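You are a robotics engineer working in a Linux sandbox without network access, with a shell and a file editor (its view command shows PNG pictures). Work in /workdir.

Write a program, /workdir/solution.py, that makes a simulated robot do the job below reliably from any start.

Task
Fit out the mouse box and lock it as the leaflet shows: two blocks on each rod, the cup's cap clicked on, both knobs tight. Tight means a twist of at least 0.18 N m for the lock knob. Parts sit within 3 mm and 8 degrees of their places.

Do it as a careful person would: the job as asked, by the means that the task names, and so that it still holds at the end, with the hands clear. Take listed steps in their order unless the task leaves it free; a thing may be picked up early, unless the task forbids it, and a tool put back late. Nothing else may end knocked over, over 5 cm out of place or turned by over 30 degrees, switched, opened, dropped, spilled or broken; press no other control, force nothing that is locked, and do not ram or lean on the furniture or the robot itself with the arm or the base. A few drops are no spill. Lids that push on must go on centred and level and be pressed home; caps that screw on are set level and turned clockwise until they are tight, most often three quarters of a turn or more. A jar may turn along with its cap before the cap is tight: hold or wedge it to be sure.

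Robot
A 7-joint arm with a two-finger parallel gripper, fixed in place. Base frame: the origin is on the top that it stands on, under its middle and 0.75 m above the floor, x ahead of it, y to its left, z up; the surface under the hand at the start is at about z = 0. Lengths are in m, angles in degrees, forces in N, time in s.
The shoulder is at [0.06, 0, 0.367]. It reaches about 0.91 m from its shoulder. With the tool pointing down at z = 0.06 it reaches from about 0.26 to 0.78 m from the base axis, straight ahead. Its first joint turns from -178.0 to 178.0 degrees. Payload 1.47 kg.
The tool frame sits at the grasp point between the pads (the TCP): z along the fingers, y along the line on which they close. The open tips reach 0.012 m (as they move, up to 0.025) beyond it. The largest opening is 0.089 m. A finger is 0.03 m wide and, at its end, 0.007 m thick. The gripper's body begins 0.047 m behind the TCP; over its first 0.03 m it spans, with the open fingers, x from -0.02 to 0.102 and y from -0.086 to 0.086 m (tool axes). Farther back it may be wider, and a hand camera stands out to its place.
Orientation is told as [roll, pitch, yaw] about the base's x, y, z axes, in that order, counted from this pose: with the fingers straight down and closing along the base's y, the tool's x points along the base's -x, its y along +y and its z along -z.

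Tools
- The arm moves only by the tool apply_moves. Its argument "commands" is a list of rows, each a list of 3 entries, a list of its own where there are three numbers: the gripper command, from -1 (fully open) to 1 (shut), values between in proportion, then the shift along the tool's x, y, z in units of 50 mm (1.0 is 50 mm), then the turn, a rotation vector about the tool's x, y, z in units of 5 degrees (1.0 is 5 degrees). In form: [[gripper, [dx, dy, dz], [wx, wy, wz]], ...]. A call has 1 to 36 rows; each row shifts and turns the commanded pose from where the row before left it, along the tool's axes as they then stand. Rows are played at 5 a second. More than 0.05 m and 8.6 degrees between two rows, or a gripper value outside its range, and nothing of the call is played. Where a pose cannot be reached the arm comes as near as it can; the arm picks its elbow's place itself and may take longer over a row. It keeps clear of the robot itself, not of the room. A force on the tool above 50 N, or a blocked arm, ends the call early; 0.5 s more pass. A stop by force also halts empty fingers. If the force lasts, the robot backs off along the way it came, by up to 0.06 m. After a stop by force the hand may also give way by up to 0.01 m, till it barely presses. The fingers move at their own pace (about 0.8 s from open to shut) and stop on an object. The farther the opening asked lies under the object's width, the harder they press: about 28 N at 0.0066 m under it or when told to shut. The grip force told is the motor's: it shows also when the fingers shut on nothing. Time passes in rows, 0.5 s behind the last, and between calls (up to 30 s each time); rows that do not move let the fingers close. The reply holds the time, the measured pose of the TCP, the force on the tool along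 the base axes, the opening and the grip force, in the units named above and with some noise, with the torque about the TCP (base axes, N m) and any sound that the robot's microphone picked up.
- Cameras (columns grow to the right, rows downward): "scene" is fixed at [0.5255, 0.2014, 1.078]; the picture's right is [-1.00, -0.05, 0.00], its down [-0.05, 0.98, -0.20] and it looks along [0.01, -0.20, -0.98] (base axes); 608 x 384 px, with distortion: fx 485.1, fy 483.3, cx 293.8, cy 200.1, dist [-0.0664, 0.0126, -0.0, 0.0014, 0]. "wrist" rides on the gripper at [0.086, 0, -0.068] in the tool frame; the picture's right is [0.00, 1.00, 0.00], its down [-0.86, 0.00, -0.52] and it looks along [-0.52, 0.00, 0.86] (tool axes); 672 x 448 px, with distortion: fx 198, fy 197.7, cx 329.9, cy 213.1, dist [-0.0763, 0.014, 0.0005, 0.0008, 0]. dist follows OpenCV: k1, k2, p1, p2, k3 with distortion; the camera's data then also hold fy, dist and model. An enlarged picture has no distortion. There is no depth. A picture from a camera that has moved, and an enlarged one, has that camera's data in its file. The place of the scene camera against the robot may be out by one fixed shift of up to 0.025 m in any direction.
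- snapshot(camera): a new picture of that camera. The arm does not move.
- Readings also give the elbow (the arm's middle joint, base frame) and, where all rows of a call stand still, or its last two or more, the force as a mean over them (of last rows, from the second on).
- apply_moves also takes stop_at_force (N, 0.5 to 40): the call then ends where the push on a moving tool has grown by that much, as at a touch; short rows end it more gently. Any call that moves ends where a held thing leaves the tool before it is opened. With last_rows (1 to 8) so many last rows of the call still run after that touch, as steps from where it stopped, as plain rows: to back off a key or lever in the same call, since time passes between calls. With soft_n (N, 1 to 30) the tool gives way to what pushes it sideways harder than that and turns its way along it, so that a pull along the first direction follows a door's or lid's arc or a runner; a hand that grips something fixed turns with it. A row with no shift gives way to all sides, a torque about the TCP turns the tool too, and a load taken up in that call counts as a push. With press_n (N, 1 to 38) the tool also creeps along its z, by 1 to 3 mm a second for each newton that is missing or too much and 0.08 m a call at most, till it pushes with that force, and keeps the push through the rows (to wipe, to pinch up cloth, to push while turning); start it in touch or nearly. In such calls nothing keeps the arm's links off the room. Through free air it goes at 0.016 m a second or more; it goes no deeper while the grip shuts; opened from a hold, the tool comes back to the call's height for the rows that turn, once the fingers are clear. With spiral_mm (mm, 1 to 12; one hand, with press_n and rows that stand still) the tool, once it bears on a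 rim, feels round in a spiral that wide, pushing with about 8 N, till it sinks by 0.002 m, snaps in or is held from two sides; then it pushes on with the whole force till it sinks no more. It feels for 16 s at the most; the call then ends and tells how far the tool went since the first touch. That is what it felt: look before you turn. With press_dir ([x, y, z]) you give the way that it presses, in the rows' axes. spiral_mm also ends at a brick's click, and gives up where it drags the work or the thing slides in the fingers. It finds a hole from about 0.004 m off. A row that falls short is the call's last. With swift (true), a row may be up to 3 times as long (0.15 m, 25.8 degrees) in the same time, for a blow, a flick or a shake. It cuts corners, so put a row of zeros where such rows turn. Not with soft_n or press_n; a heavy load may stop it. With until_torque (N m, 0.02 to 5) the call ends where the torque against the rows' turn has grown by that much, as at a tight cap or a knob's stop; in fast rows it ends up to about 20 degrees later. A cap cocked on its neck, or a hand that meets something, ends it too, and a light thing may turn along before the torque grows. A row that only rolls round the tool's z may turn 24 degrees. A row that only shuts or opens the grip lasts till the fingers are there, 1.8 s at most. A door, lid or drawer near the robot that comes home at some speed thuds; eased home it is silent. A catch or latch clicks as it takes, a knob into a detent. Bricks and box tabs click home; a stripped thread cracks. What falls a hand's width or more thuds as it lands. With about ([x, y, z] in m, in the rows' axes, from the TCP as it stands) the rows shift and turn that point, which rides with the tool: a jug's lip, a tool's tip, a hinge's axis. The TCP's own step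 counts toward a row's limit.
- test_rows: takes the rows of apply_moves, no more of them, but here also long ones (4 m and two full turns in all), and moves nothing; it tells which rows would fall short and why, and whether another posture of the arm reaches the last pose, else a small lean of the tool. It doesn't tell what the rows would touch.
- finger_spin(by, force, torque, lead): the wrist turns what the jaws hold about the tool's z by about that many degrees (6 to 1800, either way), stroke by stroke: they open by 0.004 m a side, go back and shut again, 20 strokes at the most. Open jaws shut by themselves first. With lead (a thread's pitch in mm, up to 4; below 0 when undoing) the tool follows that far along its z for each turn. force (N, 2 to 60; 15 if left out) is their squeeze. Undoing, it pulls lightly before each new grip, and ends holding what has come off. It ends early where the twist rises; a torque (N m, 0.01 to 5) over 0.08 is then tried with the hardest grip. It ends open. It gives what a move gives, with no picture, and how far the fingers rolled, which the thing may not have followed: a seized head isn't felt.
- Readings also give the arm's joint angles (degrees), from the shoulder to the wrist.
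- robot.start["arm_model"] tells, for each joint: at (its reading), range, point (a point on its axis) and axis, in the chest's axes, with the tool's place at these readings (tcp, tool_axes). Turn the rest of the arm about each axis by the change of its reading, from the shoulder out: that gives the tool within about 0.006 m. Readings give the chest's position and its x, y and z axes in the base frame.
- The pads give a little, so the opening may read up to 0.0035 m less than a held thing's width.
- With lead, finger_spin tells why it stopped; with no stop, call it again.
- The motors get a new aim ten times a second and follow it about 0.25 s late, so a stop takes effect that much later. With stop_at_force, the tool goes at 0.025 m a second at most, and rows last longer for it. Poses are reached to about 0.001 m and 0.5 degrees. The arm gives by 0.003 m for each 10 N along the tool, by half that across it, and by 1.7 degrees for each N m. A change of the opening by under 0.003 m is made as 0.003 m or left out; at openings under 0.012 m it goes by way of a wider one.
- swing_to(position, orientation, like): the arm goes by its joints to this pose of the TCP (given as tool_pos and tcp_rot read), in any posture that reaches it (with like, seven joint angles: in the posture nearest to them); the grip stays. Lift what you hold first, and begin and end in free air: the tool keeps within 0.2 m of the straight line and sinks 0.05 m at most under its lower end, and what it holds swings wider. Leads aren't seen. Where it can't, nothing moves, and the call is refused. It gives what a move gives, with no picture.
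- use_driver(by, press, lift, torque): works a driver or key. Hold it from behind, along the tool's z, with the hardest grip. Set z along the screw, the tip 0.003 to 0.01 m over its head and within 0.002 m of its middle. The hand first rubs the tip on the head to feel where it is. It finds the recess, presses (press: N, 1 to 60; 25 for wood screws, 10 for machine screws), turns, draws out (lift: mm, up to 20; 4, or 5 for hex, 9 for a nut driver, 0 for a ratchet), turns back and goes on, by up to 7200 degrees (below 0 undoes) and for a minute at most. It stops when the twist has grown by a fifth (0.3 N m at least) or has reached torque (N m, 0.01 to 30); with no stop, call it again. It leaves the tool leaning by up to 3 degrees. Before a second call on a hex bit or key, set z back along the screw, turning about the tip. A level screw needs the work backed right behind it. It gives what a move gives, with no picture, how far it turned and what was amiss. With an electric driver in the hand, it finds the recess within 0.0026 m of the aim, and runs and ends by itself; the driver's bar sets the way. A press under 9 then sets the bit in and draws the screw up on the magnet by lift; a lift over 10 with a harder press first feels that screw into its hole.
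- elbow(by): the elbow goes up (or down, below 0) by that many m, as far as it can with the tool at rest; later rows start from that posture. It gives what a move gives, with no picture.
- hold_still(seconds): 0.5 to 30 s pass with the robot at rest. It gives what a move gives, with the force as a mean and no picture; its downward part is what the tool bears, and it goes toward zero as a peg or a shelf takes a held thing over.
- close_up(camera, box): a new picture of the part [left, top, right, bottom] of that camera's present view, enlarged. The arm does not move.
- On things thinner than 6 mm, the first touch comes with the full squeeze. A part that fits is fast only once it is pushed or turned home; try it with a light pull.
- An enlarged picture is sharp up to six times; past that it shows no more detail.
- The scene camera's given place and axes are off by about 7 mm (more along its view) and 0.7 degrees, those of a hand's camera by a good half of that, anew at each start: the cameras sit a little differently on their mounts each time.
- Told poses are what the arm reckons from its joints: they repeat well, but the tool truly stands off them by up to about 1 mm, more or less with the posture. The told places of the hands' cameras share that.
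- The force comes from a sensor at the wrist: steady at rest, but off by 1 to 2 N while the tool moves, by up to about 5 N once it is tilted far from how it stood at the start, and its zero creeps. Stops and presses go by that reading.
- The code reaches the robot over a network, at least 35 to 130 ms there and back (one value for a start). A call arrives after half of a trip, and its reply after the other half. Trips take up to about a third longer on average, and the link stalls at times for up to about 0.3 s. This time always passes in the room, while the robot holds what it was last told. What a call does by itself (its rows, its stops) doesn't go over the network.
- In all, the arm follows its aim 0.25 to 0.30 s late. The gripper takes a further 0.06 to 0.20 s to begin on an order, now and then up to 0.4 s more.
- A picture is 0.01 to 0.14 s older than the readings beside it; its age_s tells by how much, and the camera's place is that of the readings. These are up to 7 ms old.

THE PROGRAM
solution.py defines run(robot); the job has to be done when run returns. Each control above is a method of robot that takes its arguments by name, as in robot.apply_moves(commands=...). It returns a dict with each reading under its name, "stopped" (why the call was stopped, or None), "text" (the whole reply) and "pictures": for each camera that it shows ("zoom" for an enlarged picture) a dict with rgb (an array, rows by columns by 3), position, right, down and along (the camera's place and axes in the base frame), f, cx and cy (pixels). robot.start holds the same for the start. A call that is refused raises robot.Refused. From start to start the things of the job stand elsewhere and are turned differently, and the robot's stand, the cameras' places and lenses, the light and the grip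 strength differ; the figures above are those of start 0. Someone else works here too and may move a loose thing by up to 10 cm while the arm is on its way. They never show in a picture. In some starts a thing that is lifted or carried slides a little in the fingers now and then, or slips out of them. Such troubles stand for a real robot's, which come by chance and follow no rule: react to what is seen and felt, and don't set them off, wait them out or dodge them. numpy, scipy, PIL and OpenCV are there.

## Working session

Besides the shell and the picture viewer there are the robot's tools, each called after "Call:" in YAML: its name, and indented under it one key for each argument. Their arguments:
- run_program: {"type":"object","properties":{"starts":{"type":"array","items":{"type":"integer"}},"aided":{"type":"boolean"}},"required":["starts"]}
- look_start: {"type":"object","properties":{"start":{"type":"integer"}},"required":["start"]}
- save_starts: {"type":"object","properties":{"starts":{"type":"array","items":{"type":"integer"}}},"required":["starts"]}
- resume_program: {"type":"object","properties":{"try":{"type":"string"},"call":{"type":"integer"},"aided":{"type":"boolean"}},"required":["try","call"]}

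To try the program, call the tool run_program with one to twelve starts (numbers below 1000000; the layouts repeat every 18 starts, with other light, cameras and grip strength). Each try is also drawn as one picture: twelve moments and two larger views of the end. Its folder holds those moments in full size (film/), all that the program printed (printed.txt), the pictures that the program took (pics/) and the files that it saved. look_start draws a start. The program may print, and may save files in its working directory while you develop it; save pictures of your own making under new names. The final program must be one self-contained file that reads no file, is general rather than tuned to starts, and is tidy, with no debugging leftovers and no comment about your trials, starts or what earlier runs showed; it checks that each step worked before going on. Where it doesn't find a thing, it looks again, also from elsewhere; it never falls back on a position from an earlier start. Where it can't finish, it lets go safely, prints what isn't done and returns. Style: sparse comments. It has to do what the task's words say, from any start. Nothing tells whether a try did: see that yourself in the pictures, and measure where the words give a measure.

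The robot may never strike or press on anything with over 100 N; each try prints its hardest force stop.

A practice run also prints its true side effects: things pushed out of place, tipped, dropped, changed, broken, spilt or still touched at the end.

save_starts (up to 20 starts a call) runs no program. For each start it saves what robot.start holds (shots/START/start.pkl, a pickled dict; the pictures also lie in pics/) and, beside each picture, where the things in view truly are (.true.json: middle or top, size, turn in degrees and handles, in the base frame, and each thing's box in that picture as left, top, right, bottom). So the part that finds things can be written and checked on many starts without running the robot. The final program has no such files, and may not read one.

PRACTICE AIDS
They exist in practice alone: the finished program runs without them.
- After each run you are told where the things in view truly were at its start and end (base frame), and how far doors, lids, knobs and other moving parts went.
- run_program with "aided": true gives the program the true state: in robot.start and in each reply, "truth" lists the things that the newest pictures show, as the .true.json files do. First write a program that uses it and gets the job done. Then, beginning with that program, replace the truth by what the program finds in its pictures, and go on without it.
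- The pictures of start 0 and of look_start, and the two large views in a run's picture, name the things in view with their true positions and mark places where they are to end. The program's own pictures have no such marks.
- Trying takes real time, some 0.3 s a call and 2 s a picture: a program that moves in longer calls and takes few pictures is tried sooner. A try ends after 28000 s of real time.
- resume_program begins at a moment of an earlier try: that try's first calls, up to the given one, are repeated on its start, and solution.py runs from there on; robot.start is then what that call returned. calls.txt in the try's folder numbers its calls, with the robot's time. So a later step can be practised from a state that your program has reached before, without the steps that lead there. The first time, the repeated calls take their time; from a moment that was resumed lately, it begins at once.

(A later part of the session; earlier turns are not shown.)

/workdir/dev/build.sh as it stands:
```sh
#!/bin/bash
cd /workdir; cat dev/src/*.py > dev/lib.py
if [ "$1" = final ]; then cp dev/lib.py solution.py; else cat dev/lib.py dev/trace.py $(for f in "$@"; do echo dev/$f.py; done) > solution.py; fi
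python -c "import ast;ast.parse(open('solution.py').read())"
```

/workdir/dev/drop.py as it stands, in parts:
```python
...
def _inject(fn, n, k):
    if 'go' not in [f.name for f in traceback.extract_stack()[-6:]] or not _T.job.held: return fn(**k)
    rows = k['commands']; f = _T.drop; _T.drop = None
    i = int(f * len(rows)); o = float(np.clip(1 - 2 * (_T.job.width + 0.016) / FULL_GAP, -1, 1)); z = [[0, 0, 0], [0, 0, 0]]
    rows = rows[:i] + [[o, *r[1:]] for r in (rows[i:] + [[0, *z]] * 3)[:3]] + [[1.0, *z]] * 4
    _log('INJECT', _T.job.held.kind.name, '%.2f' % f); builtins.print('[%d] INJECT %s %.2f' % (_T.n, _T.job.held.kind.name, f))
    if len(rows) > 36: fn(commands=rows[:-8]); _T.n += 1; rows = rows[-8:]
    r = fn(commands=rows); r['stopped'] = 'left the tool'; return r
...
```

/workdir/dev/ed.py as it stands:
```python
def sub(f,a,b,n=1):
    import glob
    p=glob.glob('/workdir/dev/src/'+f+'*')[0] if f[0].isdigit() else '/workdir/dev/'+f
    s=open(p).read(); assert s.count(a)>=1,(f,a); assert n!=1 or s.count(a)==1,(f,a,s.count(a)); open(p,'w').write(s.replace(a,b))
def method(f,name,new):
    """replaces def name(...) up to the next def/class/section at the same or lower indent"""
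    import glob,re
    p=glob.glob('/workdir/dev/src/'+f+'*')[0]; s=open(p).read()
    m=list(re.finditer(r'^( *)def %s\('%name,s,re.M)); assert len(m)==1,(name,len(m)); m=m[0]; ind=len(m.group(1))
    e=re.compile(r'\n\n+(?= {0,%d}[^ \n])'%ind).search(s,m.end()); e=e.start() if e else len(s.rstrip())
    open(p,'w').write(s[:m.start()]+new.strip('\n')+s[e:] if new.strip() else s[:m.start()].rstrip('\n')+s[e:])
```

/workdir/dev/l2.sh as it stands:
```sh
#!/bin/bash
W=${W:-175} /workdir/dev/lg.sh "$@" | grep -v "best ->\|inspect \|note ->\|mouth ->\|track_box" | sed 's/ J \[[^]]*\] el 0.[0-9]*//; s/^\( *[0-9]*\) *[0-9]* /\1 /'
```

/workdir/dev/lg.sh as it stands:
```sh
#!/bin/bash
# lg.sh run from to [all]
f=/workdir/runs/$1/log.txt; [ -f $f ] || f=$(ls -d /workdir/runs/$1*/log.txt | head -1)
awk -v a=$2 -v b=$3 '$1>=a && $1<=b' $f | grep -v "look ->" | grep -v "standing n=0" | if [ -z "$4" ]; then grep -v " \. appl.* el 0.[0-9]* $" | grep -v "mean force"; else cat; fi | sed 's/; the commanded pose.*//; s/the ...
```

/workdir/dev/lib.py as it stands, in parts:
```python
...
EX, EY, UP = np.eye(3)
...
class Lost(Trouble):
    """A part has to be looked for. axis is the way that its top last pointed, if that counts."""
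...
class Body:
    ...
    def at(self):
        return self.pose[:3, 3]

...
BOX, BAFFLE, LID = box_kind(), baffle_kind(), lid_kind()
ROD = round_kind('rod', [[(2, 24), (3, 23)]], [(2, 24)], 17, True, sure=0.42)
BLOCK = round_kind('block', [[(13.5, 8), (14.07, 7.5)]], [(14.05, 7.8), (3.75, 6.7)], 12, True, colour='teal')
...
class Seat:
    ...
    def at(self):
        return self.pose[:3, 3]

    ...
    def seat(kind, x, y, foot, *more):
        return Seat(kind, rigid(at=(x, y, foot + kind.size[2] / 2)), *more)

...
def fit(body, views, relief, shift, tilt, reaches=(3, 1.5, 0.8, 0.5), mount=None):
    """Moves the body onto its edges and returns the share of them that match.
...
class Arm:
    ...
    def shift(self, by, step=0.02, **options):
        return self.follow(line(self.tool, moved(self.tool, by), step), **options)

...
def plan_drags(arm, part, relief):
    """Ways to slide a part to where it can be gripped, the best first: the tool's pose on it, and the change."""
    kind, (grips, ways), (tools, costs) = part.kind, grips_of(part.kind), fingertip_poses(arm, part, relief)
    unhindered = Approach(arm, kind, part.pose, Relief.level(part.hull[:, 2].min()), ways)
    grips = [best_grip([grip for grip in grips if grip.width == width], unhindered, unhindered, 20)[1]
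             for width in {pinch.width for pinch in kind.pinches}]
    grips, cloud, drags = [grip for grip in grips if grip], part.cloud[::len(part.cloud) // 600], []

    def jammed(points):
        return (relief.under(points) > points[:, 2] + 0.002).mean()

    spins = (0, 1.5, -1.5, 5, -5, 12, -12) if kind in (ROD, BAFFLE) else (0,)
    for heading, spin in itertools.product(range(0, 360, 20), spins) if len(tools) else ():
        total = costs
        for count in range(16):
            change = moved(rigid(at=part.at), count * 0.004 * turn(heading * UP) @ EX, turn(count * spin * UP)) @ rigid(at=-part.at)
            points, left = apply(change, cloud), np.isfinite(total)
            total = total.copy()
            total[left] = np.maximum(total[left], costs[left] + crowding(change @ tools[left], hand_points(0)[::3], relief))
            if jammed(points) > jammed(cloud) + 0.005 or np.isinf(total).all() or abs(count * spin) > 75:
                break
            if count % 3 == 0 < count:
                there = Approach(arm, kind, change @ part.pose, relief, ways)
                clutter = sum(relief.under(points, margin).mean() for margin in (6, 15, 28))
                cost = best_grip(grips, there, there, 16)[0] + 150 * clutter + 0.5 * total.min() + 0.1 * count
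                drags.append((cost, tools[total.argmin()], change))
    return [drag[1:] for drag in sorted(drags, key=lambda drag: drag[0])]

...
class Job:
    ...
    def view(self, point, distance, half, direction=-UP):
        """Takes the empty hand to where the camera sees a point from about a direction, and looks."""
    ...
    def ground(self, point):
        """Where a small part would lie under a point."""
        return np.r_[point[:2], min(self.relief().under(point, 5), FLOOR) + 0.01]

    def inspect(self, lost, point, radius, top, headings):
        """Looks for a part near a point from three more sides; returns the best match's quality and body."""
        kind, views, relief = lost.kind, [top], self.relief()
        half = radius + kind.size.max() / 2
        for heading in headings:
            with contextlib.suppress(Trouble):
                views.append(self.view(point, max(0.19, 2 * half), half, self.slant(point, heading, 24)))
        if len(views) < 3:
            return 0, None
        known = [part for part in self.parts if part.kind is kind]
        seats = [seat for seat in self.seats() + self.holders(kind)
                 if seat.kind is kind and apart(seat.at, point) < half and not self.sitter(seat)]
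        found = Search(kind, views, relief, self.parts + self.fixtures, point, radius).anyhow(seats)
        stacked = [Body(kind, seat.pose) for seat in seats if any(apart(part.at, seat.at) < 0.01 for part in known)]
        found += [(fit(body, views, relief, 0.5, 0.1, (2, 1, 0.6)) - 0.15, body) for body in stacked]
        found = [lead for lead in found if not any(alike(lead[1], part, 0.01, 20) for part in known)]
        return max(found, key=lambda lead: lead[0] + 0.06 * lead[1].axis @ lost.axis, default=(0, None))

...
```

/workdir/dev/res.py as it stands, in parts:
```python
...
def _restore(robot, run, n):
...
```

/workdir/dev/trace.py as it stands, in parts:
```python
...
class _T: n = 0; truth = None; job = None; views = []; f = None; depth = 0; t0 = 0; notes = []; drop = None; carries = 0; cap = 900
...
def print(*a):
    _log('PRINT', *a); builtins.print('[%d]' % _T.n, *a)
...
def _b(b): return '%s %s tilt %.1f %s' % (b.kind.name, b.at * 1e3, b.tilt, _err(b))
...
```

Call:
resume_program:
  try: "023_start47"
  call: 83
  aided: true

```text
start 47: the program ran to its end; ended at 306 s after 119 calls; force stops 0; side effects: none; picture: runs/027_start47/film.png
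truly, at the start (base frame, m): baffle middle [0.433, 0.454, 0.03], turned -135.0 degrees; bait rod middle [0.417, 0.12, 0.029], turned -135.0 degrees; bait block middle [0.311, 0.296, 0.013], turned 129.0 degrees; bait block middle [0.257, 0.263, 0.013], turned 134.0 degrees; baffle middle [0.345, 0.366, 0.03], turned -135.0 degrees; bait rod middle [0.378, 0.081, 0.029], turned -135.0 degrees; bait block middle [0.289, 0.226, 0.013], turned 77.0 degrees; bait block middle [0.316, 0.145, 0.013], turned -50.0 degrees; lure cup middle [0.353, 0.436, 0.018], turned 119.0 degrees; box lid middle [0.65, 0.509, 0.017], turned -45.0 degrees; lock knob middle [0.316, 0.076, 0.014], turned -47.0 degrees; lock knob middle [0.21, 0.083, 0.012], turned 159.0 degrees; vented cap middle [0.223, 0.201, 0.01], turned -56.0 degrees; mouse box kit board middle [0.463, 0.336, 0.01], turned -135.0 degrees; mouse box middle [0.495, 0.304, 0.051], turned -135.0 degrees
truly, at the end (base frame, m): baffle middle [0.261, 0.325, 0.007], turned 50.0 degrees; bait rod middle [0.417, 0.12, 0.029], turned -135.0 degrees; bait block middle [0.311, 0.296, 0.013], turned 129.0 degrees; bait block middle [0.257, 0.263, 0.013], turned 134.0 degrees; baffle middle [0.532, 0.358, 0.056], turned -135.0 degrees; bait rod middle [0.378, 0.081, 0.029], turned -135.0 degrees; bait block middle [0.289, 0.226, 0.013], turned 77.0 degrees; bait block middle [0.316, 0.145, 0.013], turned -50.0 degrees; lure cup middle [0.353, 0.436, 0.018], turned 119.0 degrees; box lid middle [0.651, 0.509, 0.017], turned -45.0 degrees; lock knob middle [0.316, 0.076, 0.014], turned -47.0 degrees; lock knob middle [0.21, 0.083, 0.012], turned 159.0 degrees; vented cap middle [0.223, 0.201, 0.01], turned -56.0 degrees;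 mouse box middle [0.495, 0.304, 0.051], turned -135.0 degrees; mouse box kit board middle [0.463, 0.336, 0.01], turned -135.0 degrees; blue cold water paddle middle [0.776, 0.14, 0.2], turned to -0.0 degrees (shut 0.0, open 20.0)
truly, parts that move: blue cold water paddle turns from 0 (shut) to 20 (open) degrees: -0 at the start, -0 to -0 on the way, -0 at the end
[1] lost
[22] the baffle could not be gripped where it lay
[43] the baffle could not be gripped where it lay
[81] the baffle was set down to be gripped anew
```

```bash
cd /workdir && W=200 dev/l2.sh 027_start47 0 120 | cut -c1-200; grep -n -A9 " drag baffle" runs/027_start47/log.txt | cut -c1-220
```

```text
  1  PRINT lost
  1  hunt ('baffle', array([41. , 42.5, 33. ]))
 13  hunt -> baffle [41.  42.3 33.2] tilt 90.0 err [-1.6 -0.5 -0.3] tilt 90
 13  fetch baffle [41.  42.3 33.2] tilt 90.0 err [-1.6 -0.5 -0.3] tilt 90
 13   drag baffle [41.  42.3 33.2] tilt 90.0 err [-1.6 -0.5 -0.3] tilt 90
 19    . apply 12 {'stop_at_force': 3} [53.5 36.5 59.4] F [0.2, 0.0, 0.4] gap 0.0 ["stopped in row 9: F
 22   drag -> [59.4 57.8 33.2]
 22  PRINT the baffle could not be gripped where it lay
 22  hunt ('baffle', array([59.4, 57.8, 33.2]))
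 34  hunt -> baffle [42.1 42.3 33.3] tilt 90.0 err [-1.2 -1.2 -0.2] tilt 90
 34  fetch baffle [42.1 42.3 33.3] tilt 90.0 err [-1.2 -1.2 -0.2] tilt 90
 34   drag baffle [42.1 42.3 33.3] tilt 90.0 err [-1.2 -1.2 -0.2] tilt 90
 40    . apply 12 {'stop_at_force': 3} [43.4 42.2 59.2] F [0.4, -0.1, 0.2] gap 0.0 ["stopped in row 8: F
 43   drag -> [30.8 38.2 33.3]
 43  PRINT the baffle could not be gripped where it lay
 43  hunt ('baffle', array([30.8, 38.2, 33.3]))
 64  hunt -> baffle [36.1 41.9 33. ] tilt 90.0 err [-1.5 -0.3 -0.5] tilt 90
 64  fetch baffle [36.1 41.9 33. ] tilt 90.0 err [-1.5 -0.3 -0.5] tilt 90
 65   reachable -> cost 14.3 to [-150.  180.    7.] w 84 in hand [-2.  0. 13.] lean 0 open 89/89
 72   look_in_hand -> True 0.79 hand [-2.4  1.3 12.6] axis [57.3 -0.2  0.6] baffle [35.2 42.3 33.5] tilt 89.5 err [-1.8 -0.6 -0. ] tilt 90
 73  deliver baffle
 75   look_in_hand -> True 0.80 hand [-3.  -0.7 12.7] axis [57.3 -0.2  0.7] baffle [-151.6  179.5   29.3] tilt 89.9 err [-2.  -0.7 -0.2] tilt 89
 75   set_down [-149.6  182.9   19.7]
 79    . apply 9 {'stop_at_force': 7} [-149.6  182.8   20.5] F [-0.1, 0.2, 0.3] gap 84.0 ["stopped in row 9: F
 79   set_down -> True off [-0.  -0.1  0.8]
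 81  PRINT the baffle was set down to be gripped anew
 81  hunt ('baffle', array([-150.1,  179.9,    7.8]))
 90    . elbow 0 {'by': 0.04143223220976433} [-143.4  157.9  132.1] F [0.4, -0.5, -0.2] gap 88.8 
 94  hunt -> baffle [-150.5  180.3    7.1] tilt 90.0 err [-1.6 -0.6 -0.4] tilt 90
 94  fetch baffle [-61.2 150.9  29. ] tilt 0.0 err [-0.7  0.4 -1.5] tilt 0
 95   reachable -> cost 0.0 to [64.8 12.  55.5] w 4 in hand [ 0.   0.  31.1] lean 0 open 16/16
 97   refit -> 0.73 baffle [-62.5 151.   29.2] tilt 0.0 err [-2.   0.5 -1.3] tilt 0
 98   reachable -> cost 0.0 to [64.8 12.  55.5] w 4 in hand [ 0.   0.  31.1] lean 0 open 16/16
104   look_in_hand -> True 0.67 hand [ 0.1 -0.2 30.4] axis [  0.5  -0.4 -57.3] baffle [-62.5 151.2  29.4] tilt 0.8 err [-2.7  0.  -1.1] tilt 0
105  deliver baffle
107   look_in_hand -> True 0.86 hand [ 1.  -0.3 29.2] axis [  0.4  -1.  -57.3] baffle [ 67.   12.  129.1] tilt 0.3 err [-1.1  0.2  0.6] tilt 1
107   set_down [63.3 11.7 84.1]
111    . apply 26 {'stop_at_force': 7} [ 63.5  11.2 131.7] F [-0.6, -1.1, 0.0] gap 4.1 ["stopped in row 10: F
112    . apply 27 {'stop_at_force': 7} [ 63.4  11.4 131.2] F [-0.2, -0.7, -0.3] gap 4.1 ["stopped in row 3: F
113   set_down -> True off [0.2 0.7 0.7]
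115   confirm baffle [65.1 12.9 55.6] tilt 1.1 err [ -2.9   1.2 -72.9] tilt 1
119    refit -> 0.87 baffle [64.4 11.5 56. ] tilt 0.3 err [-1.5 -0.9 -0.5] tilt 0
21: 13   11   drag baffle [41.  42.3 33.2] tilt 90.0 err [-1.6 -0.5 -0.3] tilt 90
22- 15   15    . apply 8  [ 53.9  35.  119.2] F [0.0, 0.3, -0.3] gap 0.0 J [27, 38, 14, 101, -13, 43, 3] el 0.57 
23- 16   15    . apply 3  [53.1 36.3 71.6] F [0.1, 0.2, -0.2] gap 0.0 J [28, 43, 13, 101, -14, 37, 4] el 0.55 
24- 17   15    . apply 1  [54.6 35.8 71.8] F [0.0, -0.2, -0.1] gap 0.0 J [28, 43, 13, 101, -14, 37, 4] el 0.55 
25- 18   15    . apply 1  [53.2 36.1 71.6] F [0.1, 0.1, -0.3] gap 0.0 J [28, 43, 13, 101, -14, 37, 3] el 0.55 
26- 19   15    . apply 12 {'stop_at_force': 3} [53.5 36.5 59.4] F [0.2, 0.0, 0.4] gap 0.0 J [28, 45, 12, 100, -14, 36, 4] el 0.54 ["stopped in row 9: the force on the tool changed by as much as was asked; the commanded p
27- 20   15    . apply 3 {'press_n': 3.5} [53.6 36.3 59.3] F [-1.1, -0.2, 5.0] gap 0.0 J [28, 45, 12, 100, -14, 36, 3] el 0.54 ['mean force: [-0.65, -0.08, 3.49]']
28- 21   15    . apply 19 {'press_n': 3.5, 'stop_at_force': 12} [56.8 43.7 59.3] F [0.4, -1.2, 3.2] gap 0.0 J [42, 44, -2, 100, 3, 35, 65] el 0.54 
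29- 22   15    . apply 4  [ 57.3  43.3 128.1] F [0.0, 0.2, -0.1] gap 0.0 J [42, 36, -2, 101, 2, 42, 65] el 0.57 
30- 22   15   drag -> [59.4 57.8 33.2]
--
50: 34   24   drag baffle [42.1 42.3 33.3] tilt 90.0 err [-1.2 -1.2 -0.2] tilt 90
51- 36   29    . apply 7  [ 42.5  41.6 120.2] F [0.1, 0.0, -0.1] gap 0.0 J [20, 37, 22, 105, -20, 42, -82] el 0.57 
52- 37   29    . apply 3  [41.6 42.6 71.1] F [0.5, -0.5, -0.5] gap 0.0 J [22, 43, 20, 104, -22, 37, -80] el 0.55 
53- 38   29    . apply 1  [41.3 42.2 71. ] F [0.3, 0.0, -0.2] gap 0.0 J [22, 43, 20, 104, -22, 37, -80] el 0.55 
54- 39   29    . apply 1  [42.7 42.4 72.2] F [0.2, 0.2, -0.5] gap 0.0 J [22, 43, 20, 104, -22, 38, -81] el 0.55 
55- 40   29    . apply 12 {'stop_at_force': 3} [43.4 42.2 59.2] F [0.4, -0.1, 0.2] gap 0.0 J [22, 45, 19, 103, -23, 36, -80] el 0.54 ["stopped in row 8: the force on the tool changed by as much as was asked; the commande
56- 41   29    . apply 3 {'press_n': 3.5} [44.1 42.2 59.1] F [-0.6, -0.4, 4.9] gap 0.0 J [22, 45, 19, 103, -23, 36, -80] el 0.54 ['mean force: [-0.39, -0.53, 3.42]']
57- 42   29    . apply 5 {'press_n': 3.5, 'stop_at_force': 12} [33.3 39.5 59.2] F [0.2, 2.4, 4.3] gap 0.0 J [21, 43, 19, 106, -24, 34, -80] el 0.55 
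58- 43   29    . apply 4  [ 31.   38.3 125.6] F [0.0, 0.0, -0.4] gap 0.0 J [18, 35, 23, 108, -20, 41, -82] el 0.58 
59- 43   29   drag -> [30.8 38.2 33.3]
```

```bash
cd /workdir && cat > dev/e1.py <<'EOF'
import sys; sys.path.insert(0,'/workdir/dev')
from ed import *
sub('50','''0.5 * total.min() + 0.1 * count
''','''0.5 * total.min() + 0.1 * count * (1 + abs(spin))
''')
EOF
python dev/e1.py; cat > dev/x1.py <<'EOF'
def run(robot):
    j = _restore(robot, '019_start41', 210); _T.cap = 260
    try:
        j.arm.shift(0.05 * UP)
        up = [p for p in j.parts if p.kind is BLOCK and p.at[2] > 0.06]; builtins.print([(p.at * 1e3).round() for p in j.parts if p.kind is BLOCK])
        j.parts = [p for p in j.parts if p not in up]
        for s in (1, -1):
            point = np.array([s * .065, -.03, .067]); top = j.view(j.ground(point), 0.29, 0.15)
            for h in ((-60, 180, 60), (120, 0, -120)):
                q, b = j.inspect(Lost('', BLOCK, point), point, 0.045, top, h); builtins.print(s, round(q, 2), b and _b(b))
    except Exception: builtins.print(traceback.format_exc()[-700:])
EOF
dev/build.sh res x1
```

```text
(no output)
```

Call:
save_starts:
  starts: [41]

```text
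shots/41: start.pkl, pics/000_scene.true.json, pics/000_wrist.true.json
```

Call:
resume_program:
  try: "019_start41"
  call: 210
  aided: true

```text
start 41: the program ran to its end; ended at 349 s after 44 calls; force stops 0; side effects: none; picture: runs/029_start41/film.png
truly, at the start (base frame, m): baffle middle [0.433, 0.454, 0.03], turned -135.0 degrees; bait rod middle [0.417, 0.12, 0.029], turned -135.0 degrees; bait block middle [0.378, 0.186, 0.013], turned -9.0 degrees; bait block middle [0.234, 0.296, 0.013], turned 177.0 degrees; baffle middle [0.345, 0.366, 0.03], turned -135.0 degrees; bait rod middle [0.378, 0.081, 0.029], turned -135.0 degrees; bait block middle [0.327, 0.122, 0.013], turned -135.0 degrees; bait block middle [0.298, 0.17, 0.013], turned -77.0 degrees; lure cup middle [0.269, 0.254, 0.018], turned -115.0 degrees; box lid middle [0.678, 0.477, 0.017], turned -44.0 degrees; lock knob middle [0.269, 0.038, 0.014], turned -95.0 degrees; lock knob middle [0.239, 0.122, 0.014], turned -135.0 degrees; vented cap middle [0.222, 0.191, 0.01], turned -58.0 degrees; mouse box kit board middle [0.463, 0.336, 0.01], turned -135.0 degrees; mouse box middle [0.495, 0.304, 0.051], turned -135.0 degrees
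truly, at the end (base frame, m): baffle middle [0.532, 0.358, 0.056], turned -135.0 degrees; bait rod middle [0.562, 0.329, 0.055], turned -112.0 degrees; bait block middle [0.378, 0.186, 0.013], turned -9.0 degrees; bait block middle [0.563, 0.33, 0.051], turned 73.0 degrees; baffle middle [0.441, 0.267, 0.056], turned -135.0 degrees; bait rod middle [0.47, 0.238, 0.055], turned -114.0 degrees; bait block middle [0.47, 0.238, 0.051], turned -171.0 degrees; bait block middle [0.562, 0.329, 0.067], turned -86.0 degrees; lure cup middle [0.269, 0.254, 0.018], turned -115.0 degrees; box lid middle [0.678, 0.478, 0.017], turned -44.0 degrees; lock knob middle [0.269, 0.038, 0.014], turned -95.0 degrees; lock knob middle [0.239, 0.122, 0.014], turned -135.0 degrees; vented cap middle [0.222, 0.191, 0.01], turned -58.0 degrees; mouse box middle [0.495, 0.304, 0.051], turned -135.0 degrees; mouse box kit board middle [0.463, 0.336, 0.01], turned -135.0 degrees; leaflet middle [0.491, -0.032, 0.133], turned -135.0 degrees
truly, parts that move: blue cold water paddle turns from 0 (shut) to 20 (open) degrees: -0 at the start, -0 to -0 on the way, -0 at the end; red hot water paddle turns from 0 (shut) to 20 (open) degrees: -0 at the start, -0 to -0 on the way, -0 at the end
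[array([-166.,   -1.,   13.]), array([ 66., -30.,  67.]), array([ 66., -30.,  51.]), array([-64., -29.,  51.])]
1 0.55 block [ 65.  -29.5  68.8] tilt 0.0 err [-0.4  1.1  2.4] tilt 0
1 0.53 block [ 65.2 -29.3  68.4] tilt 0.1 err [-0.2  1.3  2. ] tilt 0
-1 0.27 block [-64.8 -28.9  66.8] tilt 0.1 err [-0.8  0.7 16.4] tilt 0
-1 0.28 block [-64.9 -28.8  66.8] tilt 0.0 err [-0.9  0.8 16.4] tilt 0
```

```bash
cd /workdir && cat > dev/e1.py <<'EOF'
import sys; sys.path.insert(0,'/workdir/dev')
from ed import *
sub('60','fit(body, views, relief, 0.5, 0.1, (2, 1, 0.6)) - 0.15, body)','fit(body, views, relief, (0.5, 0.5, 0.1), 0.1, (2, 1, 0.6)) - 0.07, body)')
EOF
python dev/e1.py; dev/build.sh res x1
```

```text
(no output)
```

Call:
resume_program:
  try: "019_start41"
  call: 210
  aided: true

```text
start 41: the program ran to its end; ended at 349 s after 44 calls; force stops 0; side effects: none; picture: runs/030_start41/film.png
truly, at the start (base frame, m): baffle middle [0.433, 0.454, 0.03], turned -135.0 degrees; bait rod middle [0.417, 0.12, 0.029], turned -135.0 degrees; bait block middle [0.378, 0.186, 0.013], turned -9.0 degrees; bait block middle [0.234, 0.296, 0.013], turned 177.0 degrees; baffle middle [0.345, 0.366, 0.03], turned -135.0 degrees; bait rod middle [0.378, 0.081, 0.029], turned -135.0 degrees; bait block middle [0.327, 0.122, 0.013], turned -135.0 degrees; bait block middle [0.298, 0.17, 0.013], turned -77.0 degrees; lure cup middle [0.269, 0.254, 0.018], turned -115.0 degrees; box lid middle [0.678, 0.477, 0.017], turned -44.0 degrees; lock knob middle [0.269, 0.038, 0.014], turned -95.0 degrees; lock knob middle [0.239, 0.122, 0.014], turned -135.0 degrees; vented cap middle [0.222, 0.191, 0.01], turned -58.0 degrees; mouse box kit board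 middle [0.463, 0.336, 0.01], turned -135.0 degrees; mouse box middle [0.495, 0.304, 0.051], turned -135.0 degrees
truly, at the end (base frame, m): baffle middle [0.532, 0.358, 0.056], turned -135.0 degrees; bait rod middle [0.562, 0.329, 0.055], turned -112.0 degrees; bait block middle [0.378, 0.186, 0.013], turned -9.0 degrees; bait block middle [0.563, 0.33, 0.051], turned 73.0 degrees; baffle middle [0.441, 0.267, 0.056], turned -135.0 degrees; bait rod middle [0.47, 0.238, 0.055], turned -114.0 degrees; bait block middle [0.47, 0.238, 0.051], turned -171.0 degrees; bait block middle [0.562, 0.329, 0.067], turned -86.0 degrees; lure cup middle [0.269, 0.254, 0.018], turned -115.0 degrees; box lid middle [0.678, 0.478, 0.017], turned -44.0 degrees; lock knob middle [0.269, 0.038, 0.014], turned -95.0 degrees; lock knob middle [0.239, 0.122, 0.014], turned -135.0 degrees; vented cap middle [0.222, 0.191, 0.01], turned -58.0 degrees; mouse box middle [0.495, 0.304, 0.051], turned -135.0 degrees; mouse box kit board middle [0.463, 0.336, 0.01], turned -135.0 degrees; leaflet middle [0.491, -0.032, 0.133], turned -135.0 degrees
truly, parts that move: blue cold water paddle turns from 0 (shut) to 20 (open) degrees: -0 at the start, -0 to -0 on the way, -0 at the end
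[array([-166.,   -1.,   13.]), array([ 66., -30.,  67.]), array([ 66., -30.,  51.]), array([-64., -29.,  51.])]
1 0.6 block [ 65.  -30.   67.3] tilt 0.0 err [-0.4  0.6  0.9] tilt 0
1 0.63 block [ 64.9 -29.9  67.3] tilt 0.0 err [-0.5  0.7  0.9] tilt 0
-1 0.36 block [-64.7 -29.   67.2] tilt 0.0 err [-0.7  0.7 16.8] tilt 0
-1 0.35 block [-64.8 -28.9  67.2] tilt 0.0 err [-0.8  0.7 16.8] tilt 0
```

```bash
cd /workdir && cat > dev/drop2.py <<'EOF'

_DROP = dict(baffle=0.8, rod=1.0)
_T.cap = 900
_open2 = Job.open_seats
Job.open_seats = lambda s: [seat for seat in _open2(s) if seat.kind in (BAFFLE, ROD)]
_inj0 = _inject
def _inject(fn, n, k):
    if 'go' in [f.name for f in traceback.extract_stack()[-6:]] and _T.job.held:
        _T.drop = min(0.98, (_T.rng.integers(1, 12) + 0.1) / len(k['commands']))
    else: return fn(**k)
    return _inj0(fn, n, k)
EOF
sed -i 's/extract_stack()\[-6:\]/extract_stack()[-7:]/' dev/drop.py; dev/build.sh drop drop2; grep -h -A3 " deliver \(baffle\|rod\)" runs/019_start4[01]/log.txt | grep apply | cut -c1-90 | head
```

```text
 67   11   . apply 10  [ 64.9  11.3 157.5] F [-0.6, -0.5, -0.6] gap 4.0 J [30, 36, 8, 97, 
 90   12   . apply 10  [-64.1  10.8 157. ] F [-0.2, 0.0, 0.1] gap 4.0 J [24, 15, 11, 129, 
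113   14   . apply 17  [ 65.3 -29.9 119.7] F [-0.4, 0.3, 0.2] gap 6.0 J [22, 41, 14, 95, -
134   14   . apply 12  [-64.9 -30.6 119.4] F [-0.4, 0.2, -0.3] gap 6.0 J [17, 22, 12, 128,
 68   11   . apply 10  [ 64.2  11.3 158.2] F [0.0, 0.1, 0.1] gap 4.0 J [13, 39, 29, 97, -2
 91   12   . apply 10  [-65.1  11.5 157.6] F [0.0, 0.1, 0.0] gap 4.0 J [2, 17, 33, 130, -1
114   14   . apply 17  [ 64.5 -31.9 120.9] F [0.3, 0.1, 0.3] gap 6.0 J [7, 45, 31, 95, -30
137   15   . apply 12  [-65.5 -30.8 117.8] F [0.2, 0.0, 0.0] gap 6.0 J [-1, 25, 30, 127, -
```

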